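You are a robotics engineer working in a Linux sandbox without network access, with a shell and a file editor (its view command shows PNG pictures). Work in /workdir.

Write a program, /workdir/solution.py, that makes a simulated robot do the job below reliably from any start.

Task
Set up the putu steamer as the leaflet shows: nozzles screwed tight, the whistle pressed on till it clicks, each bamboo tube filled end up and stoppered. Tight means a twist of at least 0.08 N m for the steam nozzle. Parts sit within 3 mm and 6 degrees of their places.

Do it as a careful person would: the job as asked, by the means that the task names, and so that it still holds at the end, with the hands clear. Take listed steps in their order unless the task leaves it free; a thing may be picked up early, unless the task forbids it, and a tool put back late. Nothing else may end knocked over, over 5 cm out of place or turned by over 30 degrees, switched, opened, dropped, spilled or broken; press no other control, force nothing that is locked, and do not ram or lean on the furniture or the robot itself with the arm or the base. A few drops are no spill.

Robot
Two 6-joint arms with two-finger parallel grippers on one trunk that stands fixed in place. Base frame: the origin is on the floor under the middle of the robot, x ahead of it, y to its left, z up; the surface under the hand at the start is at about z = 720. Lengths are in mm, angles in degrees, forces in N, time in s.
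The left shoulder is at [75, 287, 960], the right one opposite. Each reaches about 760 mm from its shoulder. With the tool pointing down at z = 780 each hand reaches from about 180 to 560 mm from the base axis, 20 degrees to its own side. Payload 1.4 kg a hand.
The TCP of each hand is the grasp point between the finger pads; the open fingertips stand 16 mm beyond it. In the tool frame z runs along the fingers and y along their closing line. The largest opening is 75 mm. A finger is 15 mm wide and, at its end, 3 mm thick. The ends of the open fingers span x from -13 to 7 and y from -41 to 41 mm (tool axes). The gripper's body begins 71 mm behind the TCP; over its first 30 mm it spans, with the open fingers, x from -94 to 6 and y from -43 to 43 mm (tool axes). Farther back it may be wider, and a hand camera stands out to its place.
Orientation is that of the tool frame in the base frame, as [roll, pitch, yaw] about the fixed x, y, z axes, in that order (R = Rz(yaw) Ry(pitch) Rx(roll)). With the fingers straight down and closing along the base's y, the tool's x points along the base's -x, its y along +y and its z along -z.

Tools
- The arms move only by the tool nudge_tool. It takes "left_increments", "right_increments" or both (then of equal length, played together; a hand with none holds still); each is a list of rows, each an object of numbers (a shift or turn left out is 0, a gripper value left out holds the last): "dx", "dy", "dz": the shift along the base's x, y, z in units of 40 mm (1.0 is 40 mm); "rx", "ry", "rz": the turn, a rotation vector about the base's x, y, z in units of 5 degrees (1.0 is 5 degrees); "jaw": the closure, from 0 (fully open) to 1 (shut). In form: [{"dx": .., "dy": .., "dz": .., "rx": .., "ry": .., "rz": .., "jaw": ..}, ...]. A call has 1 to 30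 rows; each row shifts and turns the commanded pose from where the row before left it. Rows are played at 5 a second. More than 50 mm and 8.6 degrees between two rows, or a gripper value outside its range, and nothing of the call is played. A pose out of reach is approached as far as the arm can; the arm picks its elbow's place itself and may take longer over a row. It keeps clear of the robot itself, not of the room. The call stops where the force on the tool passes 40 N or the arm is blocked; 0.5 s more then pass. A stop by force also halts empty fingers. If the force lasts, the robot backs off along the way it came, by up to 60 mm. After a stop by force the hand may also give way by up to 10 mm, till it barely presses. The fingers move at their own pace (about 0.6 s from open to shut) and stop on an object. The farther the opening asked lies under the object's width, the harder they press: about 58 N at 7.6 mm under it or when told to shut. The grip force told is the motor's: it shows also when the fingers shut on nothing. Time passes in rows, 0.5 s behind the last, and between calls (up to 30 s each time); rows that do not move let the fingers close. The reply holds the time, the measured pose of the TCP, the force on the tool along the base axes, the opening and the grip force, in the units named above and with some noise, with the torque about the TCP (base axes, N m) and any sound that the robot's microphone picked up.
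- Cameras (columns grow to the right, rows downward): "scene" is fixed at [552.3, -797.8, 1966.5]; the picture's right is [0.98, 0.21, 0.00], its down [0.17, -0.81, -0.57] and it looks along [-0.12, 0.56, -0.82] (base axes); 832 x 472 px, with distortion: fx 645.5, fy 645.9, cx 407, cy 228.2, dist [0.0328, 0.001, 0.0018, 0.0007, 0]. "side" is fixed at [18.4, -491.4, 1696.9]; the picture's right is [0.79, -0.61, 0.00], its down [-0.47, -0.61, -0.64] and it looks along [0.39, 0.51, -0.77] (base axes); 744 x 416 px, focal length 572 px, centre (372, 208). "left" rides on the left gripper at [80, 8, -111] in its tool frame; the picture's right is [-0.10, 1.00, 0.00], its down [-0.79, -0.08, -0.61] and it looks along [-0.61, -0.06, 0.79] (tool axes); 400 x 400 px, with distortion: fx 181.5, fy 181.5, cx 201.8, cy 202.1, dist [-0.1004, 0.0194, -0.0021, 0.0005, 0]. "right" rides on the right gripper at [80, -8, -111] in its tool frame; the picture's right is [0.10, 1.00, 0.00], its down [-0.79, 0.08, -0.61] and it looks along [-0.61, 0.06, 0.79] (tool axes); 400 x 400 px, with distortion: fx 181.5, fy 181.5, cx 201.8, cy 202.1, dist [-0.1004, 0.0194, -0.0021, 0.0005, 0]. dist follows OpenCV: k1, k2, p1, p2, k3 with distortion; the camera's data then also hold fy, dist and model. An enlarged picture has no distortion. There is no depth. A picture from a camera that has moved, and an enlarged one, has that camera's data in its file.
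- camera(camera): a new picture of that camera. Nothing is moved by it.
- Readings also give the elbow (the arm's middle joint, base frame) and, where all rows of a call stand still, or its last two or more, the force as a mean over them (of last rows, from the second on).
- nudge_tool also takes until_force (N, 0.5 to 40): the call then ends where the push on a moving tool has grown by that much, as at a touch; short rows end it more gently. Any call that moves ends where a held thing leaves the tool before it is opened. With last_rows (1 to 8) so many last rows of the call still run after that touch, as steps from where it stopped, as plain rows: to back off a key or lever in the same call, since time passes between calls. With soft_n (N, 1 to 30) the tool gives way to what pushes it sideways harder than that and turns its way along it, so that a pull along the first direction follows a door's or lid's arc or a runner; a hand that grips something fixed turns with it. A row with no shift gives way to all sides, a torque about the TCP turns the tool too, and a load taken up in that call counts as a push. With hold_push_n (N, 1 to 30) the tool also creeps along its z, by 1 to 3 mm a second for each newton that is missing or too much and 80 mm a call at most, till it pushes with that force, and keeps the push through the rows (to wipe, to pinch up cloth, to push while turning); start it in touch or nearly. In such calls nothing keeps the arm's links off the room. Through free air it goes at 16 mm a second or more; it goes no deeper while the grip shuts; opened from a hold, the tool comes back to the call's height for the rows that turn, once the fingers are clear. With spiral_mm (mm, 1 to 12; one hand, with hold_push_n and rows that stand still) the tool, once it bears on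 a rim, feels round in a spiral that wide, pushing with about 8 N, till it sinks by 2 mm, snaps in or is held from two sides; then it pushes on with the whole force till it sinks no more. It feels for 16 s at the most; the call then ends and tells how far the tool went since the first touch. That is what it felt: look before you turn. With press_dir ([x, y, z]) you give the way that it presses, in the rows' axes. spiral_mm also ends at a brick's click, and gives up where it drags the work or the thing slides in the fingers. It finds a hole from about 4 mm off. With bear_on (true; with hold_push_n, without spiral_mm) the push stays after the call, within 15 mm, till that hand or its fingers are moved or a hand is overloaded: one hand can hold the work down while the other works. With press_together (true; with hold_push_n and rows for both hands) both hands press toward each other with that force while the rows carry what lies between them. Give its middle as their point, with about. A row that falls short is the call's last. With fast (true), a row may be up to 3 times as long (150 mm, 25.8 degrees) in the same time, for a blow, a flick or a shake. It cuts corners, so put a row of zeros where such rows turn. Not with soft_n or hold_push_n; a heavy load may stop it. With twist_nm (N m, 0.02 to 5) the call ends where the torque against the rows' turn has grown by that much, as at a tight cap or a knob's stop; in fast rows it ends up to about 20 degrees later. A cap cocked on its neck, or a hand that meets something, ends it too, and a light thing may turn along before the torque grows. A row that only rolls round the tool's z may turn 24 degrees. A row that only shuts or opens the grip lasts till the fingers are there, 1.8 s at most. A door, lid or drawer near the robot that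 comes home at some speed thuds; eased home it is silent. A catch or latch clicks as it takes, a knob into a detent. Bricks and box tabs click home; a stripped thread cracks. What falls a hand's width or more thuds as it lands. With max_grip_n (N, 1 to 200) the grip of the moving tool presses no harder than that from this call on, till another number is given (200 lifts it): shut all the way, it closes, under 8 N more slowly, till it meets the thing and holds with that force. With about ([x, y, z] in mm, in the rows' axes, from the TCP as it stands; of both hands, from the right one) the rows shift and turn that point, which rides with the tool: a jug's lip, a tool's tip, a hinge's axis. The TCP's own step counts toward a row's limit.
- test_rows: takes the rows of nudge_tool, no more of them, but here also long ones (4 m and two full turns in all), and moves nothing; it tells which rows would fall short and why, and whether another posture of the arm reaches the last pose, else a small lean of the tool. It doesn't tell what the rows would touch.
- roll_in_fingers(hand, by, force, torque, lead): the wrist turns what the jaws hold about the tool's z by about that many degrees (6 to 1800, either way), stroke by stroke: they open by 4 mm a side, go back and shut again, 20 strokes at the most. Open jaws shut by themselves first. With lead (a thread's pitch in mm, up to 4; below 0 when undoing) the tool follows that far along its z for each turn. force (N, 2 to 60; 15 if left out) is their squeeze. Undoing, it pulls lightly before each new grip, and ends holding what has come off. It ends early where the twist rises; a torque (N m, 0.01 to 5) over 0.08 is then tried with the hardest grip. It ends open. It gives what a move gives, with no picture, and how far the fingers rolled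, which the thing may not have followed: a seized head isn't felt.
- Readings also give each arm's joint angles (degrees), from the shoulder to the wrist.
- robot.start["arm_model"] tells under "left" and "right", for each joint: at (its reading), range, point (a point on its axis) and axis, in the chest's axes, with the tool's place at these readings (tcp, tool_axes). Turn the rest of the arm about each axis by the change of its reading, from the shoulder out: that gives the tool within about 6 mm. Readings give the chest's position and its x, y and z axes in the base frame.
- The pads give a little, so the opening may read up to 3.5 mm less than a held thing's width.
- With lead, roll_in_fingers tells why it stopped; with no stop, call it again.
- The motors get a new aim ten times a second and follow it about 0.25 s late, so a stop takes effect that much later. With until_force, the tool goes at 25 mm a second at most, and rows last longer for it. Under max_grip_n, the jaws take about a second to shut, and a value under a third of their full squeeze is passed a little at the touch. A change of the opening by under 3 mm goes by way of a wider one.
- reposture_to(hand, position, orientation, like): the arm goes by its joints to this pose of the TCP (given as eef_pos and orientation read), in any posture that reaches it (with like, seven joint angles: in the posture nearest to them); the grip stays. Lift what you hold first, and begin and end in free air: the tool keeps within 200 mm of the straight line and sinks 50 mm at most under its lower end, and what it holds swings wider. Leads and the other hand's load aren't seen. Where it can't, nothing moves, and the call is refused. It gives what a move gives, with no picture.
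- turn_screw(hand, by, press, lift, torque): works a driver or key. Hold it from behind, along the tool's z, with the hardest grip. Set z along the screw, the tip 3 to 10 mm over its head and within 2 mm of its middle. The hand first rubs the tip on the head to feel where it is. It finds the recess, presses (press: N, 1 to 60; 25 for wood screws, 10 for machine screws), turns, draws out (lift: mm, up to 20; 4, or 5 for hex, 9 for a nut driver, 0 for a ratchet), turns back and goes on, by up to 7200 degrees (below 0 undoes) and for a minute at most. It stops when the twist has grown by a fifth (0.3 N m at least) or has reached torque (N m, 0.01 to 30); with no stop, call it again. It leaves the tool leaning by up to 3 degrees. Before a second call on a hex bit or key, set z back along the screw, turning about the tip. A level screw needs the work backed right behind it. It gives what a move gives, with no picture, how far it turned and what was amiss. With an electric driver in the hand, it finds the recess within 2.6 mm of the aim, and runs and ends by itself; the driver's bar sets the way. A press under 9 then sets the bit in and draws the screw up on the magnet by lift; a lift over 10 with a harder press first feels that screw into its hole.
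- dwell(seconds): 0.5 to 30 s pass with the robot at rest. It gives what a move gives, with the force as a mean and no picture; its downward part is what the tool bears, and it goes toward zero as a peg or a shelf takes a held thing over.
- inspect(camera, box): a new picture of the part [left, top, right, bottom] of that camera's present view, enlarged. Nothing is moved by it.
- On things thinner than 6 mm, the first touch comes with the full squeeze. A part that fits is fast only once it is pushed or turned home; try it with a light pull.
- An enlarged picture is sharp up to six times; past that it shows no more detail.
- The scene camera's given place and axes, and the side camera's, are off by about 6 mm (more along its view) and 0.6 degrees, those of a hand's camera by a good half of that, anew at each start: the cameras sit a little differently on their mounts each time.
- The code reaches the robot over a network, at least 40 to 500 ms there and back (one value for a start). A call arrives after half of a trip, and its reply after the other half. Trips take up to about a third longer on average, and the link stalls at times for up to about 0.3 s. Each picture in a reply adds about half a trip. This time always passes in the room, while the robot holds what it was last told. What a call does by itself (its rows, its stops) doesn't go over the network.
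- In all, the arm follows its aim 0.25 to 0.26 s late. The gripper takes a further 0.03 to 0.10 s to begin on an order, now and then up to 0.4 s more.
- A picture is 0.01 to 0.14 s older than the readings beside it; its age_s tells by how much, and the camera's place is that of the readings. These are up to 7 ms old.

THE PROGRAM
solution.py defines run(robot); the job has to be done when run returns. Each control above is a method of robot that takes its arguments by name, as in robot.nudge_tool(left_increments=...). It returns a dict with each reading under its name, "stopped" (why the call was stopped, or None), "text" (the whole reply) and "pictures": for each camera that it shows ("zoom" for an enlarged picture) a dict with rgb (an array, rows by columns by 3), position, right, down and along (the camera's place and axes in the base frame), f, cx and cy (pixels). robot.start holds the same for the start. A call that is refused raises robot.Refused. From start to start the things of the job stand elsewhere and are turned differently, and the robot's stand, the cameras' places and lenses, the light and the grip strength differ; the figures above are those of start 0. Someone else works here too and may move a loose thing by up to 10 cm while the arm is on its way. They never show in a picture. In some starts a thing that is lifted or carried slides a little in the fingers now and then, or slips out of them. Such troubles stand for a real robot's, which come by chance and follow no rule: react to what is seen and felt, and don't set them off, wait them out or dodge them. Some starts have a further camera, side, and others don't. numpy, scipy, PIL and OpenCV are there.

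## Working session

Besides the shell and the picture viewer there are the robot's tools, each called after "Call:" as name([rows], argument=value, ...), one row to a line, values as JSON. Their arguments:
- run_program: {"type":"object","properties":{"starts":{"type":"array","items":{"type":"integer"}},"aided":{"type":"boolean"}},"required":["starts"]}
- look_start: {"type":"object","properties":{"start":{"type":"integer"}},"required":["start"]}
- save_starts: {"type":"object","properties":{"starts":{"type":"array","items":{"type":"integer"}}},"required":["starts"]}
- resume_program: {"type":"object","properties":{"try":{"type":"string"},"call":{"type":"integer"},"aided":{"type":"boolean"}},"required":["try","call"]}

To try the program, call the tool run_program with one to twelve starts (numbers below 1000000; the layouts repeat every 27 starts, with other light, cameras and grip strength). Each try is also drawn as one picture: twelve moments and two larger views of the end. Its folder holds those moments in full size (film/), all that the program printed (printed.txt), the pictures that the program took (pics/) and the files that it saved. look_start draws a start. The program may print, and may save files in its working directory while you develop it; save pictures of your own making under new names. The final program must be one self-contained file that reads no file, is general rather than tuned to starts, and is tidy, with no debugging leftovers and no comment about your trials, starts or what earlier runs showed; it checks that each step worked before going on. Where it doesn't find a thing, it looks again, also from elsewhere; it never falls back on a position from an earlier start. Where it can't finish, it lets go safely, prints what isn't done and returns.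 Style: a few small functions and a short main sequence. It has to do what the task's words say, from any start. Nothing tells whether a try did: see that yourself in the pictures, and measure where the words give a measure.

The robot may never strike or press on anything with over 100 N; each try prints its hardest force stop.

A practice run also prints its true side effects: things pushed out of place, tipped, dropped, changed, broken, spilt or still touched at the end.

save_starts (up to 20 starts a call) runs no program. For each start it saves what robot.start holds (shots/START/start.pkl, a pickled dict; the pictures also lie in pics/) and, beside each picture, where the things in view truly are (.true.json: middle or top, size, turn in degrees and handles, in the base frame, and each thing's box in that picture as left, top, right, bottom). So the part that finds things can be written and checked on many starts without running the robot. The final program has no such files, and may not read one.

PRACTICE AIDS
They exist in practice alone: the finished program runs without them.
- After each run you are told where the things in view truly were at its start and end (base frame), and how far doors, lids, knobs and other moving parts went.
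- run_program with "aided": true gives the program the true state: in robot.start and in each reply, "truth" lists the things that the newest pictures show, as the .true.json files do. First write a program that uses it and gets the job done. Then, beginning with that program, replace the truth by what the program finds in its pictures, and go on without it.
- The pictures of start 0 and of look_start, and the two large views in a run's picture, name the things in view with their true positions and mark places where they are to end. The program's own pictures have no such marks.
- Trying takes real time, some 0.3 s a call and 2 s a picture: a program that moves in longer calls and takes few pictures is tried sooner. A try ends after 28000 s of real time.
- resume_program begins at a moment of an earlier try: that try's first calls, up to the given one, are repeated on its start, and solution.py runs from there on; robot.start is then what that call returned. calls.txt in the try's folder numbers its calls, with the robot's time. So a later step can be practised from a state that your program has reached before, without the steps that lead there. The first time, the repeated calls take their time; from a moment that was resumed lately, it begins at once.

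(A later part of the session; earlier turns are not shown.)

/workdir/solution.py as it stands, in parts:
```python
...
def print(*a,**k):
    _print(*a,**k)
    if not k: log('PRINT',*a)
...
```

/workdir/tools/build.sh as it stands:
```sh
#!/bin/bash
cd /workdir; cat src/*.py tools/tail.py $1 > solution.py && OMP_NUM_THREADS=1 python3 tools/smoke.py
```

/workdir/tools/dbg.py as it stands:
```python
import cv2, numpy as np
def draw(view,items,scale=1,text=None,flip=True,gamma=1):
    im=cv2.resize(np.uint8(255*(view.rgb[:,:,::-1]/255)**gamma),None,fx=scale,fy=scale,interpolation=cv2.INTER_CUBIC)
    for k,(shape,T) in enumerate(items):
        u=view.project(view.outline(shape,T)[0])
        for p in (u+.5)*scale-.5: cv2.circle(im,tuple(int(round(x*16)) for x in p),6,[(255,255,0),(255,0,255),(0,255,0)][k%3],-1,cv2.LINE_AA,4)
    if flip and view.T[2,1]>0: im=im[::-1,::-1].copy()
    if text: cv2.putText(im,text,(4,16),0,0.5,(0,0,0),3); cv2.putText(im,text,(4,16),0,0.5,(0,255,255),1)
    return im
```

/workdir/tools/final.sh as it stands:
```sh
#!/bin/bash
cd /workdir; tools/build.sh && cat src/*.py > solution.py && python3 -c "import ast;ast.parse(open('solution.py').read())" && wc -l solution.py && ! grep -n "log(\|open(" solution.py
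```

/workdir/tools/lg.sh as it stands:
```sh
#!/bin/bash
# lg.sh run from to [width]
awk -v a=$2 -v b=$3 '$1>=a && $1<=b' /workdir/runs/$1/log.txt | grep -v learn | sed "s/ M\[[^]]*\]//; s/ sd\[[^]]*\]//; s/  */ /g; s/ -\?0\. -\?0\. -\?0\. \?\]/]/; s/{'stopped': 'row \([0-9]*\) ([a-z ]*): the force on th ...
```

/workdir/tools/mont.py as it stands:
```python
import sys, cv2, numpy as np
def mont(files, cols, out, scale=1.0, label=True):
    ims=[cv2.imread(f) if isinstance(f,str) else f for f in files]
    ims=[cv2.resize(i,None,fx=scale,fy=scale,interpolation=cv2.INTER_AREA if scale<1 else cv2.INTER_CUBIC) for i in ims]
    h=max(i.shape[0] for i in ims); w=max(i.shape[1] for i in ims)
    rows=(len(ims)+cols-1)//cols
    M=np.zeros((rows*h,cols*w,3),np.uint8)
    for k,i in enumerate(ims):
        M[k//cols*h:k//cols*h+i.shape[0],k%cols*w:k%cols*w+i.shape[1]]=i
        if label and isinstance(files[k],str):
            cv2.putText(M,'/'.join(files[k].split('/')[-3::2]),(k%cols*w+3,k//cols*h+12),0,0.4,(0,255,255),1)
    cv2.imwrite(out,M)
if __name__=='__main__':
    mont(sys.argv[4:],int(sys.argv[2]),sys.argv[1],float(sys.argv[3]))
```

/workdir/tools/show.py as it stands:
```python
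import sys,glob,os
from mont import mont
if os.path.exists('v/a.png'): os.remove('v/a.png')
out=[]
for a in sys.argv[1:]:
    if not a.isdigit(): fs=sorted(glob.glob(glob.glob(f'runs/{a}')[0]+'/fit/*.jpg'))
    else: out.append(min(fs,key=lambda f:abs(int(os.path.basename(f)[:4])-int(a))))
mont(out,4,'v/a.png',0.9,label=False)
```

Call:
run_program(starts=[134,109,131])

```text
start 134: the program ran to its end; ended at 1586 s after 636 calls; force stops 0; side effects: none; picture: runs/033_start134/film.png
truly, at the start (base frame, mm): putu boiler middle [571.0, 50.0, 760.0], turned -92.0 degrees; boiler lid middle [539.0, 439.0, 750.0], turned -83.0 degrees; bamboo tube middle [571.0, -121.0, 756.0], turned -121.0 degrees; wooden stopper middle [492.0, -119.0, 740.0], turned 10.0 degrees; bamboo tube middle [584.0, -196.0, 756.0], turned 94.0 degrees; wooden stopper middle [497.0, -234.0, 740.0], turned -90.0 degrees; bamboo tube middle [547.0, -393.0, 756.0], turned 141.0 degrees; wooden stopper middle [487.0, -325.0, 740.0], turned 135.0 degrees; steam nozzle middle [403.0, 104.0, 733.0], turned -107.0 degrees; steam nozzle middle [405.0, 164.0, 733.0], turned 66.0 degrees; steam nozzle middle [382.0, -10.0, 733.0], turned 144.0 degrees; steam whistle middle [312.0, -215.0, 738.0], turned 3.0 degrees; red bamboo tray middle [543.0, -266.0, 726.0], turned -90.0 degrees; red putu tray middle [545.0, 395.0, 726.0], turned -83.0 degrees
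truly, at the end (base frame, mm): putu boiler middle [571.0, 50.0, 760.0], turned -92.0 degrees; boiler lid middle [571.0, 51.0, 818.0], turned -92.0 degrees; bamboo tube middle [571.0, -121.0, 756.0], turned -121.0 degrees; wooden stopper middle [492.0, -119.0, 740.0], turned 10.0 degrees; bamboo tube middle [584.0, -196.0, 756.0], turned 94.0 degrees; wooden stopper middle [497.0, -234.0, 740.0], turned -90.0 degrees; bamboo tube middle [547.0, -393.0, 756.0], turned 141.0 degrees; wooden stopper middle [487.0, -325.0, 740.0], turned 135.0 degrees; steam nozzle middle [543.0, 52.0, 816.0], turned -108.0 degrees; steam nozzle middle [545.0, 122.0, 816.0], turned 65.0 degrees; steam nozzle middle [382.0, -10.0, 733.0], turned 144.0 degrees; steam whistle middle [312.0, -215.0, 738.0], turned 3.0 degrees; red bamboo tray middle [543.0, -266.0, 726.0], turned -90.0 degrees; red putu tray middle [545.0, 395.0, 726.0], turned -83.0 degrees
FOUND boiler [569.   52.9 694.2]
SHIFT 88 20 0
FOUND boiler [566.1  48.1 697. ]
BOILER [571.5  50.9 720.1]
SHIFT -45 40 0
Trying again: the boiler is not where it was.
FOUND boiler [569.9  50.9 717.6]
LID [572.1  51.6 803.7]
SHIFT -50 70 8
Trying again: the lid is not where it was.
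FOUND lid [577.1  59.4 796.3]
LID [571.5  49.5 804.9]

start 109: the program ran to its end; ended at 1283 s after 626 calls; force stops 0; side effects: none; picture: runs/033_start109/film.png
truly, at the start (base frame, mm): putu boiler middle [521.0, -2.0, 760.0], turned -88.0 degrees; boiler lid middle [508.0, 357.0, 750.0], turned -88.0 degrees; bamboo tube middle [520.0, -212.0, 756.0], turned -88.0 degrees; wooden stopper middle [440.0, -214.0, 740.0], turned -88.0 degrees; bamboo tube middle [523.0, -289.0, 756.0], turned -88.0 degrees; wooden stopper middle [443.0, -292.0, 740.0], turned -88.0 degrees; bamboo tube middle [525.0, -367.0, 756.0], turned -88.0 degrees; wooden stopper middle [552.0, -447.0, 740.0], turned 2.0 degrees; steam nozzle middle [552.0, 175.0, 737.0], turned 5.0 degrees; steam nozzle middle [318.0, 206.0, 733.0], turned -49.0 degrees; steam nozzle middle [410.0, -25.0, 733.0], turned 105.0 degrees; steam whistle middle [457.0, -443.0, 742.0], turned -71.0 degrees; red bamboo tray middle [490.0, -323.0, 726.0], turned -88.0 degrees; red putu tray middle [510.0, 312.0, 726.0], turned -88.0 degrees
truly, at the end (base frame, mm): putu boiler middle [522.0, -3.0, 760.0], turned -88.0 degrees; boiler lid middle [521.0, -2.0, 818.0], turned -88.0 degrees; bamboo tube middle [520.0, -212.0, 756.0], turned -88.0 degrees; wooden stopper middle [440.0, -214.0, 740.0], turned -88.0 degrees; bamboo tube middle [523.0, -289.0, 756.0], turned -88.0 degrees; wooden stopper middle [443.0, -292.0, 740.0], turned -88.0 degrees; bamboo tube middle [525.0, -367.0, 756.0], turned -88.0 degrees; wooden stopper middle [552.0, -447.0, 740.0], turned 2.0 degrees; steam nozzle middle [493.0, -3.0, 816.0], turned 20.0 degrees; steam nozzle middle [491.0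, 67.0, 816.0], turned -39.0 degrees; steam nozzle middle [413.0, -22.0, 733.0], turned 106.0 degrees; steam whistle middle [457.0, -443.0, 742.0], turned -71.0 degrees; red bamboo tray middle [490.0, -323.0, 726.0], turned -88.0 degrees; red putu tray middle [510.0, 312.0, 726.0], turned -88.0 degrees
FOUND boiler [502.5  -8.5 698.3]
SHIFT 88 20 0
FOUND boiler [503.5  -6.4 698.4]
BOILER [520.7  -2.8 720. ]
SHIFT -45 40 0
Trying again: the boiler is not where it was.
FOUND boiler [519.3  -4.7 716. ]
LID [521.9  -3.3 802.4]
SHIFT -50 70 8
Trying again: the lid is not where it was.
LID [520.9  -4.7 804.3]

start 131: the program ran to its end; ended at 286 s after 258 calls; force stops 0; side effects: none; picture: runs/033_start131/film.png
truly, at the start (base frame, mm): putu boiler middle [419.0, 95.0, 760.0], turned 178.0 degrees; boiler lid middle [543.0, 449.0, 750.0], turned -90.0 degrees; bamboo tube middle [340.0, -121.0, 752.0], turned 147.0 degrees; wooden stopper middle [400.0, -12.0, 736.0], turned -92.0 degrees; bamboo tube middle [577.0, -184.0, 756.0], turned -90.0 degrees; wooden stopper middle [497.0, -184.0, 740.0], turned -90.0 degrees; bamboo tube middle [482.0, -325.0, 756.0], turned 106.0 degrees; wooden stopper middle [497.0, -262.0, 740.0], turned -90.0 degrees; steam nozzle middle [590.0, 275.0, 737.0], turned 138.0 degrees; steam nozzle middle [536.0, 256.0, 737.0], turned 30.0 degrees; steam nozzle middle [382.0, 251.0, 733.0], turned -122.0 degrees; steam whistle middle [556.0, -352.0, 742.0], turned 40.0 degrees; red bamboo tray middle [543.0, -216.0, 726.0], turned -90.0 degrees; red putu tray middle [543.0, 404.0, 726.0], turned -90.0 degrees
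truly, at the end (base frame, mm): putu boiler middle [419.0, 95.0, 760.0], turned 178.0 degrees; boiler lid middle [543.0, 449.0, 750.0], turned -90.0 degrees; bamboo tube middle [340.0, -121.0, 752.0], turned 147.0 degrees; wooden stopper middle [400.0, -12.0, 736.0], turned -92.0 degrees; bamboo tube middle [577.0, -184.0, 756.0], turned -90.0 degrees; wooden stopper middle [497.0, -184.0, 740.0], turned -90.0 degrees; bamboo tube middle [482.0, -325.0, 756.0], turned 106.0 degrees; wooden stopper middle [497.0, -262.0, 740.0], turned -90.0 degrees; steam nozzle middle [590.0, 275.0, 737.0], turned 138.0 degrees; steam nozzle middle [536.0, 256.0, 737.0], turned 30.0 degrees; steam nozzle middle [382.0, 251.0, 733.0], turned -122.0 degrees; steam whistle middle [556.0, -352.0, 742.0], turned 40.0 degrees; red putu tray middle [543.0, 404.0, 726.0], turned -90.0 degrees; steamer leaflet middle [809.0, 147.0, 853.0], turned -102.0 degrees; red bamboo tray middle [543.0, -216.0, 726.0], turned -90.0 degrees
FOUND boiler [418.6  93.4 719.6]
SHIFT 88 20 0
BOILER [420.   97.7 719.8]
SHIFT -45 40 0
The lid seems out of reach.
The lid seems out of reach.
The lid seems out of reach.
The lid seems out of reach.
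The lid seems out of reach.
The lid seems out of reach.
The lid seems out of reach.
```

```bash
cd /workdir; OMP_NUM_THREADS=1 tools/build.sh 2>&1 | tail -1 | cut -c1-200; grep -c "def experiment" solution.py
```

```text
['453 PRINT Trying again: the nozzle does not sit in its place.', '466 PRINT Stopping: a nozzle could not be put on.', '466 PRINT Not put on: nozzle, nozzle, nozzle, whistle, tube, tube, tube, stopper
0
```

Call:
run_program(starts=[141,142,143,145,146,147,148,149,150,151,152,161])

```text
start 141: the program ran to its end; ended at 1503 s after 1001 calls; force stops 0; side effects: none; picture: runs/034_start141/film.png
truly, at the start (base frame, mm): putu boiler middle [530.0, 97.0, 760.0], turned -88.0 degrees; boiler lid middle [444.0, 461.0, 750.0], turned -81.0 degrees; bamboo tube middle [538.0, -141.0, 756.0], turned 21.0 degrees; wooden stopper middle [454.0, -107.0, 740.0], turned 59.0 degrees; bamboo tube middle [521.0, -222.0, 756.0], turned -91.0 degrees; wooden stopper middle [441.0, -222.0, 740.0], turned -91.0 degrees; bamboo tube middle [521.0, -300.0, 756.0], turned -91.0 degrees; wooden stopper middle [626.0, -272.0, 736.0], turned -111.0 degrees; steam nozzle middle [413.0, 107.0, 733.0], turned 142.0 degrees; steam nozzle middle [676.0, 331.0, 733.0], turned 69.0 degrees; steam nozzle middle [399.0, 222.0, 733.0], turned 63.0 degrees; steam whistle middle [521.0, -365.0, 742.0], turned -124.0 degrees; red bamboo tray middle [487.0, -254.0, 726.0], turned -91.0 degrees; red putu tray middle [451.0, 417.0, 726.0], turned -81.0 degrees
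truly, at the end (base frame, mm): putu boiler middle [531.0, 97.0, 760.0], turned -88.0 degrees; boiler lid middle [531.0, 97.0, 818.0], turned -88.0 degrees; bamboo tube middle [501.0, 165.0, 835.0], turned 46.0 degrees; wooden stopper middle [500.0, 166.0, 875.0], turned 94.0 degrees; bamboo tube middle [503.0, 96.0, 835.0], turned -59.0 degrees; wooden stopper middle [503.0, 96.0, 875.0], turned -46.0 degrees; bamboo tube middle [508.0, 26.0, 835.0], turned -60.0 degrees; wooden stopper middle [508.0, 25.0, 875.0], turned -78.0 degrees; steam nozzle middle [503.0, 96.0, 816.0], turned 145.0 degrees; steam nozzle middle [500.0, 166.0, 816.0], turned 52.0 degrees; steam nozzle middle [506.0, 26.0, 816.0], turned -39.0 degrees; steam whistle middle [571.0, 13.0, 821.0], turned -88.0 degrees; red putu tray middle [451.0, 417.0, 726.0], turned -81.0 degrees; red bamboo tray middle [487.0, -254.0, 726.0], turned -91.0 degrees
The steamer is set up.

start 142: the program ran to its end; ended at 1749 s after 985 calls; force stops 0; side effects: none; picture: runs/034_start142/film.png
truly, at the start (base frame, mm): putu boiler middle [563.0, -10.0, 760.0], turned -85.0 degrees; boiler lid middle [513.0, 351.0, 750.0], turned -87.0 degrees; bamboo tube middle [373.0, -160.0, 752.0], turned -25.0 degrees; wooden stopper middle [497.0, -206.0, 740.0], turned -90.0 degrees; bamboo tube middle [577.0, -284.0, 756.0], turned -90.0 degrees; wooden stopper middle [497.0, -284.0, 740.0], turned -90.0 degrees; bamboo tube middle [582.0, -348.0, 756.0], turned 159.0 degrees; wooden stopper middle [497.0, -362.0, 740.0], turned -90.0 degrees; steam nozzle middle [397.0, -98.0, 733.0], turned -84.0 degrees; steam nozzle middle [562.0, 158.0, 737.0], turned 158.0 degrees; steam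 nozzle middle [436.0, 40.0, 733.0], turned -52.0 degrees; steam whistle middle [490.0, -424.0, 742.0], turned 14.0 degrees; red putu tray middle [515.0, 306.0, 726.0], turned -87.0 degrees; red bamboo tray middle [543.0, -316.0, 726.0], turned -90.0 degrees
truly, at the end (base frame, mm): putu boiler middle [562.0, -9.0, 760.0], turned -85.0 degrees; boiler lid middle [563.0, -10.0, 818.0], turned -85.0 degrees; bamboo tube middle [530.0, 59.0, 835.0], turned 11.0 degrees; wooden stopper middle [530.0, 58.0, 875.0], turned -63.0 degrees; bamboo tube middle [536.0, -11.0, 835.0], turned -63.0 degrees; wooden stopper middle [537.0, -11.0, 875.0], turned -65.0 degrees; bamboo tube middle [542.0, -83.0, 835.0], turned -163.0 degrees; wooden stopper middle [541.0, -83.0, 875.0], turned -57.0 degrees; steam nozzle middle [541.0, -82.0, 816.0], turned -27.0 degrees; steam nozzle middle [529.0, 58.0, 816.0], turned -146.0 degrees; steam nozzle middle [535.0, -12.0, 816.0], turned -48.0 degrees; steam whistle middle [606.0, -92.0, 821.0], turned 47.0 degrees; red putu tray middle [515.0, 306.0, 726.0], turned -87.0 degrees; red bamboo tray middle [543.0, -316.0, 726.0], turned -90.0 degrees
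The steamer is set up.

start 143: the program ran to its end; ended at 1458 s after 1066 calls; force stops 0; side effects: none; picture: runs/034_start143/film.png
truly, at the start (base frame, mm): putu boiler middle [527.0, -7.0, 760.0], turned -83.0 degrees; boiler lid middle [493.0, 349.0, 750.0], turned -90.0 degrees; bamboo tube middle [550.0, -189.0, 756.0], turned 26.0 degrees; wooden stopper middle [447.0, -186.0, 740.0], turned -23.0 degrees; bamboo tube middle [522.0, -294.0, 756.0], turned 32.0 degrees; wooden stopper middle [455.0, -272.0, 740.0], turned 24.0 degrees; bamboo tube middle [451.0, -429.0, 756.0], turned -54.0 degrees; wooden stopper middle [447.0, -362.0, 740.0], turned -90.0 degrees; steam nozzle middle [702.0, 324.0, 733.0], turned 164.0 degrees; steam nozzle middle [362.0, 235.0, 733.0], turned -9.0 degrees; steam nozzle middle [411.0, -74.0, 733.0], turned 159.0 degrees; steam whistle middle [362.0, -474.0, 738.0], turned -8.0 degrees; red bamboo tray middle [493.0, -316.0, 726.0], turned -90.0 degrees; red putu tray middle [493.0, 304.0, 726.0], turned -90.0 degrees
truly, at the end (base frame, mm): putu boiler middle [526.0, -7.0, 760.0], turned -83.0 degrees; boiler lid middle [526.0, -7.0, 818.0], turned -83.0 degrees; bamboo tube middle [491.0, 60.0, 835.0], turned 103.0 degrees; wooden stopper middle [492.0, 60.0, 875.0], turned 5.0 degrees; bamboo tube middle [499.0, -10.0, 835.0], turned 66.0 degrees; wooden stopper middle [499.0, -10.0, 875.0], turned 62.0 degrees; bamboo tube middle [507.0, -80.0, 835.0], turned -7.0 degrees; wooden stopper middle [507.0, -80.0, 875.0], turned -54.0 degrees; steam nozzle middle [498.0, -11.0, 816.0], turned 121.0 degrees; steam nozzle middle [490.0, 59.0, 816.0], turned -21.0 degrees; steam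 nozzle middle [506.0, -80.0, 816.0], turned 147.0 degrees; steam whistle middle [572.0, -88.0, 821.0], turned 52.0 degrees; red bamboo tray middle [493.0, -316.0, 726.0], turned -90.0 degrees; red putu tray middle [493.0, 304.0, 726.0], turned -90.0 degrees
Trying again: the tube is not where it was.
The steamer is set up.

start 145: the program ran to its end; ended at 1772 s after 1237 calls; force stops 0; side effects: none; picture: runs/034_start145/film.png
truly, at the start (base frame, mm): putu boiler middle [527.0, 143.0, 760.0], turned -89.0 degrees; boiler lid middle [493.0, 499.0, 750.0], turned -90.0 degrees; bamboo tube middle [530.0, -83.0, 756.0], turned -94.0 degrees; wooden stopper middle [438.0, -86.0, 740.0], turned 173.0 degrees; bamboo tube middle [525.0, -161.0, 756.0], turned -94.0 degrees; wooden stopper middle [445.0, -155.0, 740.0], turned -94.0 degrees; bamboo tube middle [521.0, -259.0, 756.0], turned -168.0 degrees; wooden stopper middle [415.0, -270.0, 740.0], turned 135.0 degrees; steam nozzle middle [691.0, 415.0, 733.0], turned 150.0 degrees; steam nozzle middle [302.0, 287.0, 733.0], turned 163.0 degrees; steam nozzle middle [389.0, 113.0, 733.0], turned -128.0 degrees; steam whistle middle [271.0, -186.0, 738.0], turned 102.0 degrees; red bamboo tray middle [488.0, -191.0, 726.0], turned -94.0 degrees; red putu tray middle [493.0, 454.0, 726.0], turned -90.0 degrees; steamer leaflet middle [728.0, 100.0, 853.0], turned -91.0 degrees
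truly, at the end (base frame, mm): putu boiler middle [523.0, 145.0, 760.0], turned -90.0 degrees; boiler lid middle [523.0, 144.0, 818.0], turned -91.0 degrees; bamboo tube middle [497.0, 215.0, 835.0], turned -65.0 degrees; wooden stopper middle [498.0, 214.0, 875.0], turned -147.0 degrees; bamboo tube middle [496.0, 146.0, 835.0], turned -56.0 degrees; wooden stopper middle [497.0, 145.0, 875.0], turned -43.0 degrees; bamboo tube middle [496.0, 75.0, 835.0], turned -133.0 degrees; wooden stopper middle [496.0, 75.0, 875.0], turned 175.0 degrees; steam nozzle middle [494.0, 75.0, 816.0], turned 165.0 degrees; steam nozzle middle [495.0, 145.0, 816.0], turned 73.0 degrees; steam nozzle middle [496.0, 215.0, 816.0], turned -109.0 degrees; steam whistle middle [558.0, 58.0, 821.0], turned 37.0 degrees; red putu tray middle [493.0, 454.0, 726.0], turned -90.0 degrees; red bamboo tray middle [488.0, -191.0, 726.0], turned -94.0 degrees
Trying again: the nozzle slipped out of the fingers.
The steamer is set up.

start 146: the program ran to its end; ended at 1476 s after 1025 calls; force stops 0; side effects: none; picture: runs/034_start146/film.png
truly, at the start (base frame, mm): putu boiler middle [574.0, -2.0, 760.0], turned -96.0 degrees; boiler lid middle [558.0, 349.0, 750.0], turned -90.0 degrees; bamboo tube middle [389.0, -191.0, 752.0], turned 117.0 degrees; wooden stopper middle [494.0, -166.0, 740.0], turned -74.0 degrees; bamboo tube middle [577.0, -284.0, 756.0], turned -90.0 degrees; wooden stopper middle [505.0, -294.0, 740.0], turned 10.0 degrees; bamboo tube middle [556.0, -404.0, 756.0], turned 49.0 degrees; wooden stopper middle [497.0, -362.0, 740.0], turned -90.0 degrees; steam nozzle middle [399.0, -38.0, 733.0], turned -76.0 degrees; steam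 nozzle middle [403.0, 9.0, 733.0], turned -179.0 degrees; steam nozzle middle [369.0, 179.0, 733.0], turned 160.0 degrees; steam whistle middle [316.0, -275.0, 738.0], turned -158.0 degrees
truly, at the end (base frame, mm): putu boiler middle [575.0, -1.0, 760.0], turned -96.0 degrees; boiler lid middle [574.0, -1.0, 818.0], turned -96.0 degrees; bamboo tube middle [555.0, 72.0, 835.0], turned 102.0 degrees; wooden stopper middle [556.0, 72.0, 875.0], turned -50.0 degrees; bamboo tube middle [547.0, 3.0, 835.0], turned -55.0 degrees; wooden stopper middle [548.0, 3.0, 875.0], turned 43.0 degrees; bamboo tube middle [541.0, -67.0, 835.0], turned 83.0 degrees; wooden stopper middle [541.0, -67.0, 875.0], turned -57.0 degrees; steam nozzle middle [540.0, -68.0, 816.0], turned -91.0 degrees; steam nozzle middle [547.0, 2.0, 816.0], turned 156.0 degrees; steam nozzle middle [554.0, 71.0, 816.0], turned 154.0 degrees; steam whistle middle [602.0, -90.0, 821.0], turned 155.0 degrees; red bamboo tray middle [543.0, -316.0, 726.0], turned -90.0 degrees; red putu tray middle [558.0, 304.0, 726.0], turned -90.0 degrees
The steamer is set up.

start 147: the program ran to its end; ended at 1728 s after 1054 calls; force stops 0; side effects: none; picture: runs/034_start147/film.png
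truly, at the start (base frame, mm): putu boiler middle [529.0, -59.0, 760.0], turned -94.0 degrees; boiler lid middle [498.0, 294.0, 750.0], turned -93.0 degrees; bamboo tube middle [498.0, -229.0, 756.0], turned 90.0 degrees; wooden stopper middle [425.0, -263.0, 740.0], turned -178.0 degrees; bamboo tube middle [527.0, -334.0, 756.0], turned -90.0 degrees; wooden stopper middle [457.0, -352.0, 740.0], turned 145.0 degrees; bamboo tube middle [517.0, -422.0, 756.0], turned 100.0 degrees; wooden stopper middle [496.0, -494.0, 740.0], turned 40.0 degrees; steam nozzle middle [298.0, 125.0, 733.0], turned 136.0 degrees; steam nozzle middle [383.0, -68.0, 733.0], turned -73.0 degrees; steam nozzle middle [547.0, 128.0, 737.0], turned -93.0 degrees; steam whistle middle [567.0, -464.0, 742.0], turned 147.0 degrees; red bamboo tray middle [493.0, -366.0, 726.0], turned -90.0 degrees; red putu tray middle [496.0, 249.0, 726.0], turned -93.0 degrees
truly, at the end (base frame, mm): putu boiler middle [531.0, -59.0, 760.0], turned -94.0 degrees; boiler lid middle [532.0, -58.0, 818.0], turned -94.0 degrees; bamboo tube middle [509.0, 14.0, 835.0], turned 116.0 degrees; wooden stopper middle [510.0, 14.0, 875.0], turned -152.0 degrees; bamboo tube middle [504.0, -56.0, 835.0], turned -55.0 degrees; wooden stopper middle [503.0, -55.0, 875.0], turned -178.0 degrees; bamboo tube middle [501.0, -126.0, 835.0], turned 147.0 degrees; wooden stopper middle [500.0, -126.0, 875.0], turned 76.0 degrees; steam nozzle middle [499.0, -127.0, 816.0], turned 44.0 degrees; steam nozzle middle [504.0, -57.0, 816.0], turned -87.0 degrees; steam nozzle middle [508.0, 13.0, 816.0], turned -106.0 degrees; steam whistle middle [562.0, -147.0, 821.0], turned -179.0 degrees; red bamboo tray middle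 [493.0, -366.0, 726.0], turned -90.0 degrees; red putu tray middle [496.0, 249.0, 726.0], turned -93.0 degrees
The steamer is set up.

start 148: the program ran to its end; ended at 1541 s after 1036 calls; force stops 0; side effects: none; picture: runs/034_start148/film.png
truly, at the start (base frame, mm): putu boiler middle [581.0, 0.0, 760.0], turned -88.0 degrees; boiler lid middle [543.0, 349.0, 750.0], turned -90.0 degrees; bamboo tube middle [563.0, -190.0, 756.0], turned -90.0 degrees; wooden stopper middle [483.0, -191.0, 740.0], turned -90.0 degrees; bamboo tube middle [563.0, -268.0, 756.0], turned -90.0 degrees; wooden stopper middle [483.0, -269.0, 740.0], turned -90.0 degrees; bamboo tube middle [564.0, -346.0, 756.0], turned -90.0 degrees; wooden stopper middle [584.0, -436.0, 740.0], turned -23.0 degrees; steam nozzle middle [474.0, 96.0, 733.0], turned -61.0 degrees; steam nozzle middle [436.0, 366.0, 733.0], turned -165.0 degrees; steam nozzle middle [395.0, 216.0, 733.0], turned 132.0 degrees; steam whistle middle [535.0, -509.0, 738.0], turned -131.0 degrees; red putu tray middle [543.0, 304.0, 726.0], turned -90.0 degrees; red bamboo tray middle [529.0, -300.0, 726.0], turned -90.0 degrees
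truly, at the end (base frame, mm): putu boiler middle [582.0, -1.0, 760.0], turned -88.0 degrees; boiler lid middle [583.0, -1.0, 818.0], turned -88.0 degrees; bamboo tube middle [553.0, 68.0, 835.0], turned -58.0 degrees; wooden stopper middle [553.0, 68.0, 875.0], turned -55.0 degrees; bamboo tube middle [556.0, -2.0, 835.0], turned -57.0 degrees; wooden stopper middle [556.0, -1.0, 875.0], turned -57.0 degrees; bamboo tube middle [558.0, -71.0, 835.0], turned -56.0 degrees; wooden stopper middle [558.0, -71.0, 875.0], turned 20.0 degrees; steam nozzle middle [557.0, -72.0, 816.0], turned -78.0 degrees; steam nozzle middle [552.0, 67.0, 816.0], turned 114.0 degrees; steam nozzle middle [555.0, -3.0, 816.0], turned 163.0 degrees; steam whistle middle [622.0, -86.0, 821.0], turned -83.0 degrees; red bamboo tray middle [529.0, -300.0, 726.0], turned -90.0 degrees; red putu tray middle [543.0, 304.0, 726.0], turned -90.0 degrees
Trying again: the nozzle is not where it was.
The steamer is set up.

start 149: the program ran to its end; ended at 1385 s after 960 calls; force stops 0; side effects: none; picture: runs/034_start149/film.png
truly, at the start (base frame, mm): putu boiler middle [511.0, 249.0, 760.0], turned -83.0 degrees; boiler lid middle [470.0, 620.0, 750.0], turned -91.0 degrees; bamboo tube middle [527.0, 44.0, 756.0], turned -90.0 degrees; wooden stopper middle [447.0, 44.0, 740.0], turned -90.0 degrees; bamboo tube middle [507.0, -62.0, 756.0], turned 142.0 degrees; wooden stopper middle [447.0, -34.0, 740.0], turned -90.0 degrees; bamboo tube middle [525.0, -154.0, 756.0], turned -40.0 degrees; wooden stopper middle [572.0, -290.0, 736.0], turned -48.0 degrees; steam nozzle middle [340.0, 324.0, 733.0], turned -102.0 degrees; steam nozzle middle [346.0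, 146.0, 733.0], turned 106.0 degrees; steam nozzle middle [346.0, 245.0, 733.0], turned 63.0 degrees; steam whistle middle [409.0, -248.0, 738.0], turned 168.0 degrees; red bamboo tray middle [493.0, -66.0, 726.0], turned -90.0 degrees; steamer leaflet middle [745.0, 159.0, 853.0], turned -82.0 degrees
truly, at the end (base frame, mm): putu boiler middle [511.0, 249.0, 760.0], turned -83.0 degrees; boiler lid middle [511.0, 249.0, 818.0], turned -84.0 degrees; bamboo tube middle [477.0, 316.0, 835.0], turned -63.0 degrees; wooden stopper middle [476.0, 316.0, 875.0], turned -51.0 degrees; bamboo tube middle [484.0, 246.0, 835.0], turned -171.0 degrees; wooden stopper middle [484.0, 247.0, 875.0], turned -48.0 degrees; bamboo tube middle [493.0, 176.0, 835.0], turned 17.0 degrees; wooden stopper middle [493.0, 177.0, 875.0], turned 11.0 degrees; steam nozzle middle [475.0, 316.0, 816.0], turned -113.0 degrees; steam nozzle middle [491.0, 177.0, 816.0], turned 114.0 degrees; steam nozzle middle [483.0, 246.0, 816.0], turned 64.0 degrees; steam whistle middle [556.0, 168.0, 821.0], turned -112.0 degrees; red putu tray middle [469.0, 575.0, 726.0], turned -91.0 degrees; red bamboo tray middle [493.0, -66.0, 726.0], turned -90.0 degrees
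The steamer is set up.

start 150: the program ran to its end; ended at 1425 s after 1011 calls; force stops 0; side effects: none; picture: runs/034_start150/film.png
truly, at the start (base frame, mm): putu boiler middle [516.0, 54.0, 760.0], turned -88.0 degrees; boiler lid middle [503.0, 426.0, 750.0], turned -90.0 degrees; bamboo tube middle [536.0, -160.0, 756.0], turned -94.0 degrees; wooden stopper middle [454.0, -125.0, 740.0], turned -17.0 degrees; bamboo tube middle [532.0, -229.0, 756.0], turned -153.0 degrees; wooden stopper middle [450.0, -233.0, 740.0], turned -94.0 degrees; bamboo tube middle [487.0, -380.0, 756.0], turned -166.0 degrees; wooden stopper middle [432.0, -295.0, 740.0], turned -44.0 degrees; steam nozzle middle [630.0, 309.0, 733.0], turned -175.0 degrees; steam nozzle middle [364.0, 314.0, 733.0], turned 92.0 degrees; steam nozzle middle [389.0, -21.0, 733.0], turned -53.0 degrees; steam whistle middle [475.0, -508.0, 738.0], turned 124.0 degrees; red bamboo tray middle [494.0, -268.0, 726.0], turned -94.0 degrees; red putu tray middle [503.0, 381.0, 726.0], turned -90.0 degrees; steamer leaflet middle [716.0, 15.0, 853.0], turned -88.0 degrees
truly, at the end (base frame, mm): putu boiler middle [516.0, 55.0, 760.0], turned -88.0 degrees; boiler lid middle [517.0, 54.0, 818.0], turned -89.0 degrees; bamboo tube middle [488.0, 125.0, 835.0], turned -42.0 degrees; wooden stopper middle [488.0, 125.0, 875.0], turned 25.0 degrees; bamboo tube middle [490.0, 54.0, 835.0], turned -121.0 degrees; wooden stopper middle [490.0, 54.0, 875.0], turned -63.0 degrees; bamboo tube middle [492.0, -16.0, 835.0], turned -124.0 degrees; wooden stopper middle [491.0, -16.0, 875.0], turned -12.0 degrees; steam nozzle middle [487.0, 124.0, 816.0], turned 156.0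 degrees; steam nozzle middle [489.0, 54.0, 816.0], turned 57.0 degrees; steam nozzle middle [490.0, -16.0, 816.0], turned -72.0 degrees; steam whistle middle [555.0, -31.0, 821.0], turned -177.0 degrees; red bamboo tray middle [494.0, -268.0, 726.0], turned -94.0 degrees; red putu tray middle [503.0, 381.0, 726.0], turned -90.0 degrees
The steamer is set up.

start 151: the program ran to its end; ended at 1618 s after 1033 calls; force stops 0; side effects: none; picture: runs/034_start151/film.png
truly, at the start (base frame, mm): putu boiler middle [529.0, 1.0, 760.0], turned -85.0 degrees; boiler lid middle [497.0, 364.0, 750.0], turned -89.0 degrees; bamboo tube middle [520.0, -216.0, 756.0], turned 41.0 degrees; wooden stopper middle [447.0, -206.0, 740.0], turned -90.0 degrees; bamboo tube middle [527.0, -284.0, 756.0], turned -90.0 degrees; wooden stopper middle [447.0, -284.0, 740.0], turned -90.0 degrees; bamboo tube middle [527.0, -362.0, 756.0], turned -90.0 degrees; wooden stopper middle [441.0, -342.0, 740.0], turned -85.0 degrees; steam nozzle middle [366.0, -138.0, 733.0], turned -102.0 degrees; steam nozzle middle [412.0, 112.0, 733.0], turned 15.0 degrees; steam nozzle middle [368.0, -36.0, 733.0], turned -108.0 degrees; steam whistle middle [493.0, -498.0, 738.0], turned -174.0 degrees; red bamboo tray middle [493.0, -316.0, 726.0], turned -90.0 degrees; red putu tray middle [497.0, 319.0, 726.0], turned -89.0 degrees
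truly, at the end (base frame, mm): putu boiler middle [529.0, 1.0, 760.0], turned -85.0 degrees; boiler lid middle [529.0, 1.0, 818.0], turned -85.0 degrees; bamboo tube middle [497.0, 68.0, 835.0], turned 76.0 degrees; wooden stopper middle [497.0, 68.0, 875.0], turned -68.0 degrees; bamboo tube middle [503.0, -2.0, 835.0], turned -54.0 degrees; wooden stopper middle [503.0, -3.0, 875.0], turned -46.0 degrees; bamboo tube middle [509.0, -71.0, 835.0], turned -48.0 degrees; wooden stopper middle [508.0, -71.0, 875.0], turned -51.0 degrees; steam nozzle middle [507.0, -72.0, 816.0], turned -98.0 degrees; steam nozzle middle [495.0, 68.0, 816.0], turned 21.0 degrees; steam nozzle middle [501.0, -2.0, 816.0], turned -126.0 degrees; steam whistle middle [573.0, -82.0, 821.0], turned -131.0 degrees; red putu tray middle [497.0, 319.0, 726.0], turned -89.0 degrees; red bamboo tray middle [493.0, -316.0, 726.0], turned -90.0 degrees
The steamer is set up.

start 152: the program ran to its end; ended at 1475 s after 1073 calls; force stops 0; side effects: none; picture: runs/034_start152/film.png
truly, at the start (base frame, mm): putu boiler middle [519.0, 96.0, 760.0], turned -91.0 degrees; boiler lid middle [485.0, 454.0, 750.0], turned -90.0 degrees; bamboo tube middle [517.0, -111.0, 756.0], turned -91.0 degrees; wooden stopper middle [430.0, -128.0, 740.0], turned -163.0 degrees; bamboo tube middle [515.0, -189.0, 756.0], turned -91.0 degrees; wooden stopper middle [435.0, -187.0, 740.0], turned -91.0 degrees; bamboo tube middle [436.0, -331.0, 756.0], turned -131.0 degrees; wooden stopper middle [433.0, -265.0, 740.0], turned -91.0 degrees; steam nozzle middle [613.0, 349.0, 733.0], turned 129.0 degrees; steam nozzle middle [274.0, 363.0, 733.0], turned 140.0 degrees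; steam nozzle middle [403.0, 101.0, 733.0], turned 31.0 degrees; steam whistle middle [549.0, -317.0, 742.0], turned 63.0 degrees; red bamboo tray middle [481.0, -220.0, 726.0], turned -91.0 degrees; red putu tray middle [485.0, 409.0, 726.0], turned -90.0 degrees
truly, at the end (base frame, mm): putu boiler middle [518.0, 96.0, 760.0], turned -91.0 degrees; boiler lid middle [519.0, 97.0, 818.0], turned -91.0 degrees; bamboo tube middle [493.0, 168.0, 835.0], turned -73.0 degrees; wooden stopper middle [494.0, 168.0, 875.0], turned -101.0 degrees; bamboo tube middle [492.0, 98.0, 835.0], turned -43.0 degrees; wooden stopper middle [492.0, 99.0, 875.0], turned -63.0 degrees; bamboo tube middle [490.0, 28.0, 835.0], turned -83.0 degrees; wooden stopper middle [490.0, 27.0, 875.0], turned -61.0 degrees; steam nozzle middle [492.0, 168.0, 816.0], turned 102.0 degrees; steam nozzle middle [491.0, 98.0, 816.0], turned 22.0 degrees; steam nozzle middle [489.0, 28.0, 816.0], turned 31.0 degrees; steam whistle middle [553.0, 11.0, 821.0], turned 120.0 degrees; red putu tray middle [485.0, 409.0, 726.0], turned -90.0 degrees; red bamboo tray middle [481.0, -220.0, 726.0], turned -91.0 degrees
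The steamer is set up.

start 161: the program ran to its end; ended at 1852 s after 968 calls; force stops 0; side effects: none; picture: runs/034_start161/film.png
truly, at the start (base frame, mm): putu boiler middle [571.0, 50.0, 760.0], turned -92.0 degrees; boiler lid middle [539.0, 439.0, 750.0], turned -83.0 degrees; bamboo tube middle [571.0, -121.0, 756.0], turned -121.0 degrees; wooden stopper middle [492.0, -119.0, 740.0], turned 10.0 degrees; bamboo tube middle [584.0, -196.0, 756.0], turned 94.0 degrees; wooden stopper middle [497.0, -234.0, 740.0], turned -90.0 degrees; bamboo tube middle [547.0, -393.0, 756.0], turned 141.0 degrees; wooden stopper middle [487.0, -325.0, 740.0], turned 135.0 degrees; steam nozzle middle [403.0, 104.0, 733.0], turned -107.0 degrees; steam nozzle middle [405.0, 164.0, 733.0], turned 66.0 degrees; steam nozzle middle [382.0, -10.0, 733.0], turned 144.0 degrees; steam whistle middle [312.0, -215.0, 738.0], turned 3.0 degrees; red bamboo tray middle [543.0, -266.0, 726.0], turned -90.0 degrees; red putu tray middle [545.0, 395.0, 726.0], turned -83.0 degrees
truly, at the end (base frame, mm): putu boiler middle [570.0, 51.0, 760.0], turned -92.0 degrees; boiler lid middle [570.0, 51.0, 818.0], turned -92.0 degrees; bamboo tube middle [545.0, 123.0, 835.0], turned -94.0 degrees; wooden stopper middle [546.0, 124.0, 875.0], turned 28.0 degrees; bamboo tube middle [543.0, 53.0, 835.0], turned 121.0 degrees; wooden stopper middle [544.0, 53.0, 875.0], turned -61.0 degrees; bamboo tube middle [542.0, -17.0, 835.0], turned -176.0 degrees; wooden stopper middle [542.0, -18.0, 875.0], turned 164.0 degrees; steam nozzle middle [542.0, 52.0, 816.0], turned -109.0 degrees; steam nozzle middle [545.0, 122.0, 816.0], turned 64.0 degrees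; steam nozzle middle [540.0, -18.0, 816.0], turned 113.0 degrees; steam whistle middle [604.0, -36.0, 821.0], turned -52.0 degrees; red putu tray middle [545.0, 395.0, 726.0], turned -83.0 degrees; red bamboo tray middle [543.0, -266.0, 726.0], turned -90.0 degrees
The steamer is set up.
```

```bash
cd /workdir; tools/final.sh 2>&1 | tail -2 | cut -c1-200; cp solution.py dev/final_034.py; ls -d runs/*start9 runs/*start36 runs/*start63 runs/*start90 runs/*start9_* runs/*start36_* runs/*start63_* 2>/dev/null; for r in runs/*start9 runs/*start36 runs/*start63 runs/*start90; do echo "== $r"; head -8 $r/printed.txt | cut -c1-140; grep -c "def experiment" $r/solution.py; done; ls tools | tr '\n' ' '; grep -n -E "PLAN|PRINT" runs/029_start90/log.txt | cut -c1-140
```

```text
['453 PRINT Trying again: the nozzle does not sit in its place.', '466 PRINT Stopping: a nozzle could not be put on.', '466 PRINT Not put on: nozzle, nozzle, nozzle, whistle, tube, tube, tube, stopper
1342 solution.py
runs/008_start9
runs/016_start36
runs/017_start36
runs/019_start36
runs/020_start63
runs/029_start90
== runs/008_start9
0
== runs/016_start36
1
== runs/017_start36
Trying again: the fingers did not close on the nozzle.
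Trying again: the nozzle slipped out of the fingers.
Trying again: the nozzle slipped out of the fingers.
Trying again: the fingers did not close on the nozzle.
Trying again: the nozzle slipped out of the fingers.
Trying again: the nozzle slipped out of the fingers.
Trying again: the nozzle slipped out of the fingers.
Trying again: the nozzle slipped out of the fingers.
0
== runs/019_start36
Trying again: the lid does not slide on.
Trying again: the lid does not slide on.
Trying again: the lid does not slide on.
Trying again: the lid does not slide on.
Trying again: the nozzle slipped out of the fingers.
Trying again: the fingers did not close on the nozzle.
Trying again: the nozzle slipped out of the fingers.
Trying again: the nozzle slipped out of the fingers.
0
== runs/020_start63
1
== runs/029_start90
Stopping: a nozzle is jammed on the rim of a tray.
Not put on: nozzle, nozzle, nozzle, whistle, tube, tube, tube, stopper, stopper, stopper
0
__pycache__ build.sh dbg.py e20.py e21.py e22.py e23.py e31.py e32.py e33.py ed.py final.sh kin0.py layouts.py lg.sh lib.py m1.py mont.py ov.py pics.py rep.sh show.py slides.py smoke.py t1.py t10.py t11.py t12.py t13.py t14.py t15.py t16.py t17.py t18.py t19.py t2.py t20.py t21.py t22.py t23.py t24.py t25.py t26.py t27.py t3.py t30.py t31.py t4.py t5.py t6.py t7.py t8.py t9.py tail.py x1.py x2.py x3.py x4.py x5.py x6.py x7.py x8.py x_moved.py 118:153 PLAN lid left lean 33 merit 0.72 [504.8 549.9 736.5] [515.5 150.9 803.1]
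166:198 PLAN nozzle left lean 30 merit 0.91 [417.5 355.2 724.8] [488.1 221.1 802.3]
186:217 PRINT Stopping: a nozzle is jammed on the rim of a tray.
189:219 PRINT Not put on: nozzle, nozzle, nozzle, whistle, tube, tube, tube, stopper, stopper, stopper
```

```bash
cd /workdir; for r in runs/016_start36 runs/020_start63; do sed -n '/^def experiment/,$p' $r/solution.py | head -30 | cut -c1-200; done; head -12 runs/020_start63/printed.txt; tools/lg.sh 029_start90 206 219 170; python tools/show.py '029*90' 201 204 208 210; python - <<'E'
import json,glob
for f in glob.glob('shots/9/*scene*.true.json')+glob.glob('shots/9/pics/*scene*.true.json'):
    d=json.load(open(f)); d=d if isinstance(d,list) else d.get('things',d)
    for t in d:
        if 'nozzle' in t['name'] or 'putu tray' in t['name']: print({k:t[k] for k in t if k!='box'})
E
```

```text
def experiment(robot):
    global TR; TR=true_things(robot.start['truth'])
    try:
        bench=Bench(robot)
        for arm in bench.arms: bench.park(arm); bench.find_fingers(arm)
        search(bench,['boiler']); boiler=bench.things[-1]; bench.landmark=boiler; bench.steamer=[boiler]
        for arm in bench.arms: calibrate(bench,arm)
        del LOOKOUTS[2:]
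        for kinds in(['leaflet'],['lid'],SMALL): search(bench,kinds)
        log('FOUND',len(bench.things)-1)
    finally: pickle.dump((_TILES,robot.start['truth']),open('tiles.pkl','wb'))
def experiment(robot):
    stuck=[t for t in TR if t.kind=='nozzle' and t.T[2,3]==725]
    if not stuck: return _run(robot)
    bench=Bench(robot); arm=bench.arms[0]
    for a in bench.arms: bench.park(a); bench.find_fingers(a)
    bench.things+=TR; bench.landmark=[t for t in TR if t.kind=='boiler'][0]; bench.attach(bench.landmark); size_up(bench,arm)
    part=stuck[0]; grip=tool((0,0,6),0,10)@pose(-PAD)
    def snap(tag):
        try: bench.sight(arm,part,LOOSE*2)
        except Setback as e: log('lost')
        log('STATE',tag,arm.width,[(t['name'][-9:],t['centre'],t['tilt']) for t in _TRUTH if 'putu tray' in t['name'] or 'nozzle' in t['name'] and t['centre'][1]>330])
    grasp(bench,Leg(1,part,arm,grip,pose(part.T[:3,3],turn('z',80)),None)); arm.jaws(0,58); snap('gripped')
    home=arm.T
    for h,ry,rx,rz in [(15,0,0,0),(15,10,0,0),(15,20,0,0),(15,30,0,0),(15,0,0,0),(-3,-12,0,0),(-5,-25,0,0),(20,0,0,0),(20,35,0,0),(40,0,0,0),(0,0,0,0)]:
        arm.glide(nudged(home,np.array([0,0,h,rx,ry,rz]),PAD),4,until_force=20); snap((h,ry))
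    let_go(arm); snap('end')
206 mv l n13 [ 0.8 -2.3 -38.2] until=15 -> [417.3 355.7 751.4] F[-0.3 -0.3 1. ] w43.7 
207 see nozzle q0.79 at[418.4 354.1 726. ] tilt0.6 d[-0.2 0.1 -0.3 0.2 0.6 -0. ]
208 see nozzle q0.78 at[418.3 354. 726. ] tilt0.6 d[-0. -0.2 0. 0.2 0.6 -0. ]
209 mv l n8 [-1.1 -0.1 -6.1] until=15 -> [416.1 355.3 745.3] F[-0.4 -0.3 1.1] w43.7 
210 see nozzle q0.78 at[418.4 354. 725.9] tilt0.6 d[ 0. 0.1 -0. 0.3 0.5 -0. ]
211 mv l n3 [0 0 0 0 0 0] max_g=28 -> [415.6 355.3 743.8] F[-1.5 -0.5 0.1] w24.3 
212 mv l n3 [0 0 0 0 0 0] max_g=28 -> [415.6 355.3 743.8] F[-1.8 -0.6 0.1] w24.3 
213 mv l n7 [-0. -0. 24.9] -> [412.4 354.1 767. ] F[ 0.2 0.3 -3.7] w24.3 
214 mv l n30 [ 0. 0. -21.9] until=5 -> [415.6 354.9 747.7] F[ 0. -0.2 -0.5] w24.3 
215 mv l n16 [ 0. 0. -11.] until=5 -> [415.6 355.3 743.6] F[-1.3 0.3 1.2] w24.3 STOP8
216 mv l n3 [0 0 0 0 0 0] max_g=200 -> [416.5 355.1 743.8] F[-1.3 -0.9 0.9] w44.3 
217 mv l n10 [ 0. 0. 44.9] -> [416.2 355.4 787.5] F[ 1.2 0.5 -0.9] w44.3 
217 PRINT Stopping: a nozzle is jammed on the rim of a tray.
218 mv l n16 [-96.1 -27.4 210.7 14.5 11.3 69. ] -> [321.4 327.6 998.2] F[ 0.1 0.9 -0.7] w44.3 
219 mv l n3 [0 0 0 0 0 0] max_g=200 -> [321.2 327.4 998.6] F[1.4 0.4 0.3] w2.5 
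219 PRINT Not put on: nozzle, nozzle, nozzle, whistle, tube, tube, tube, stopper, stopper, stopper
219 END cpu 135.052626572
{'name': 'steam nozzle', 'centre': [285.0, 310.0, 733.0], 'size': [26.0, 26.0, 26.0], 'yaw': -163.0, 'tilt': 0, 'foot_top_z': [720.0, 746.0]}
{'name': 'steam nozzle', 'centre': [419.0, 352.0, 738.0], 'size': [26.0, 26.0, 26.0], 'yaw': -121.0, 'tilt': 0, 'foot_top_z': [725.0, 751.0]}
{'name': 'steam nozzle', 'centre': [408.0, 184.0, 733.0], 'size': [26.0, 26.0, 26.0], 'yaw': 97.0, 'tilt': 0, 'foot_top_z': [720.0, 746.0]}
```

View /workdir/v/a.png

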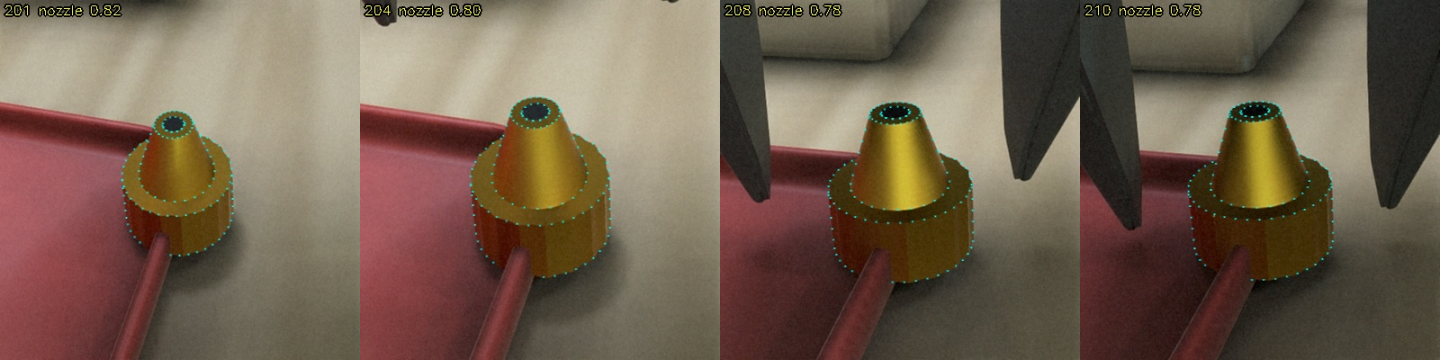

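```bash
cd /workdir; grep -B2 STATE runs/020_start63/log.txt | grep -v -e '^--' -e ' see ' | sed 's/  */ /g' | cut -c1-175
```

```text
37 mv l n3 [0 0 0 0 0 0] max_g=58 -> [419.7 352.3 743.7] F[-0.8 -0.2 2.2] M[0.01, 0.01, -0.06] w24.2 g56.9 t60 
38 STATE gripped 24.2 [('am nozzle', [419.0, 352.0, 738.0], 0), ('putu tray', [507.0, 502.0, 726.0], 0)]
39 mv l n6 [ 0. 0. 15. 0. 0. 0.] until=20 -> [418.1 351.1 755.5] F[ 1. 0.1 -5.5] M[-0.08, -0.01, -0.02] w24.2 g56.7 t63 
40 STATE (15, 0) 24.2 [('am nozzle', [417.0, 351.0, 749.0], 1), ('putu tray', [505.0, 501.0, 732.0], 2)]
41 mv l n4 [4.1 1. 3.7 0.3 9.6 0.1] until=20 -> [424.6 351.7 764.4] F[-4.3 -1. 1.7] M[0.01, -0.7, -0.07] w23.9 g56.3 t65 
42 STATE (15, 10) 23.9 [('am nozzle', [424.0, 351.0, 758.0], 8), ('putu tray', [509.0, 502.0, 736.0], 7)]
43 mv l n5 [-0.2 0.9 -5.4 0.1 11. -0.1] until=20 -> [426.4 350.7 760.7] F[-5.1 -0.7 4.3] M[-0.07, -1.07, -0.14] w25.3 g57.9 t67 
44 STATE (15, 20) 25.3 [('am nozzle', [424.0, 351.0, 755.0], 8), ('putu tray', [509.0, 502.0, 735.0], 6)]
45 mv l n5 [ 0.3 2.1 -2.4 1.4 10.2 0. ] until=20 -> [431.7 352.3 753.1] F[-3.5 -1.3 2. ] M[-0.14, -0.88, -0.03] w23.5 g57.1 t70 
46 STATE (15, 30) 23.5 [('am nozzle', [425.0, 352.0, 743.0], 4), ('putu tray', [510.0, 503.0, 729.0], 2)]
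47 mv l n8 [-12.2 0.1 5.7 -0.1 -28.8 -0.3] until=20 -> [407.3 356.4 756.6] F[ 2.6 0.2 -4.8] M[0.0, 0.36, -0.17] w20.0 g48.8 t72 
48 STATE (15, 0) 20.0 [('am nozzle', [403.0, 356.0, 742.0], 1), ('putu tray', [496.0, 503.0, 728.0], 1)]
49 mv l n8 [ 9.8 -4.1 -16.5 -1.9 -15.2 0.6] until=20 -> [404.7 355.2 754.5] F[-1.8 0. 2.2] M[0.05, 0.06, 0.02] w14.0 g51.4 t74 {'stopped': 'row 5 (left hand): the force on the
50 STATE (-3, -12) 14.0 [('am nozzle', [404.0, 355.0, 738.0], 1), ('putu tray', [497.0, 503.0, 726.0], 0)]
51 mv l n8 [ 9.8 -2.8 -17.8 -0.9 -22.4 -0.3] until=20 -> [403.3 354.5 754.9] F[-1.4 -0.6 3.3] M[0.01, 0.06, -0.01] w13.6 g49.4 t76 {'stopped': 'row 4 (left hand): the force on
52 STATE (-5, -25) 13.6 [('am nozzle', [404.0, 355.0, 738.0], 1), ('putu tray', [497.0, 503.0, 726.0], 0)]
53 mv l n7 [16.7 -2.3 8.9 -1.2 7.4 0.2] until=20 -> [416. 351.9 761.2] F[-2.6 -0.4 -2.3] M[0.03, 0.05, 0.01] w12.7 g43.9 t79 
54 STATE (20, 0) 12.7 [('am nozzle', [414.0, 352.0, 742.0], 1), ('putu tray', [502.0, 502.0, 728.0], 1)]
57 lost
57 STATE (20, 35) 12.2 [('am nozzle', [428.0, 351.0, 738.0], 1), ('putu tray', [511.0, 503.0, 726.0], 0)]
```

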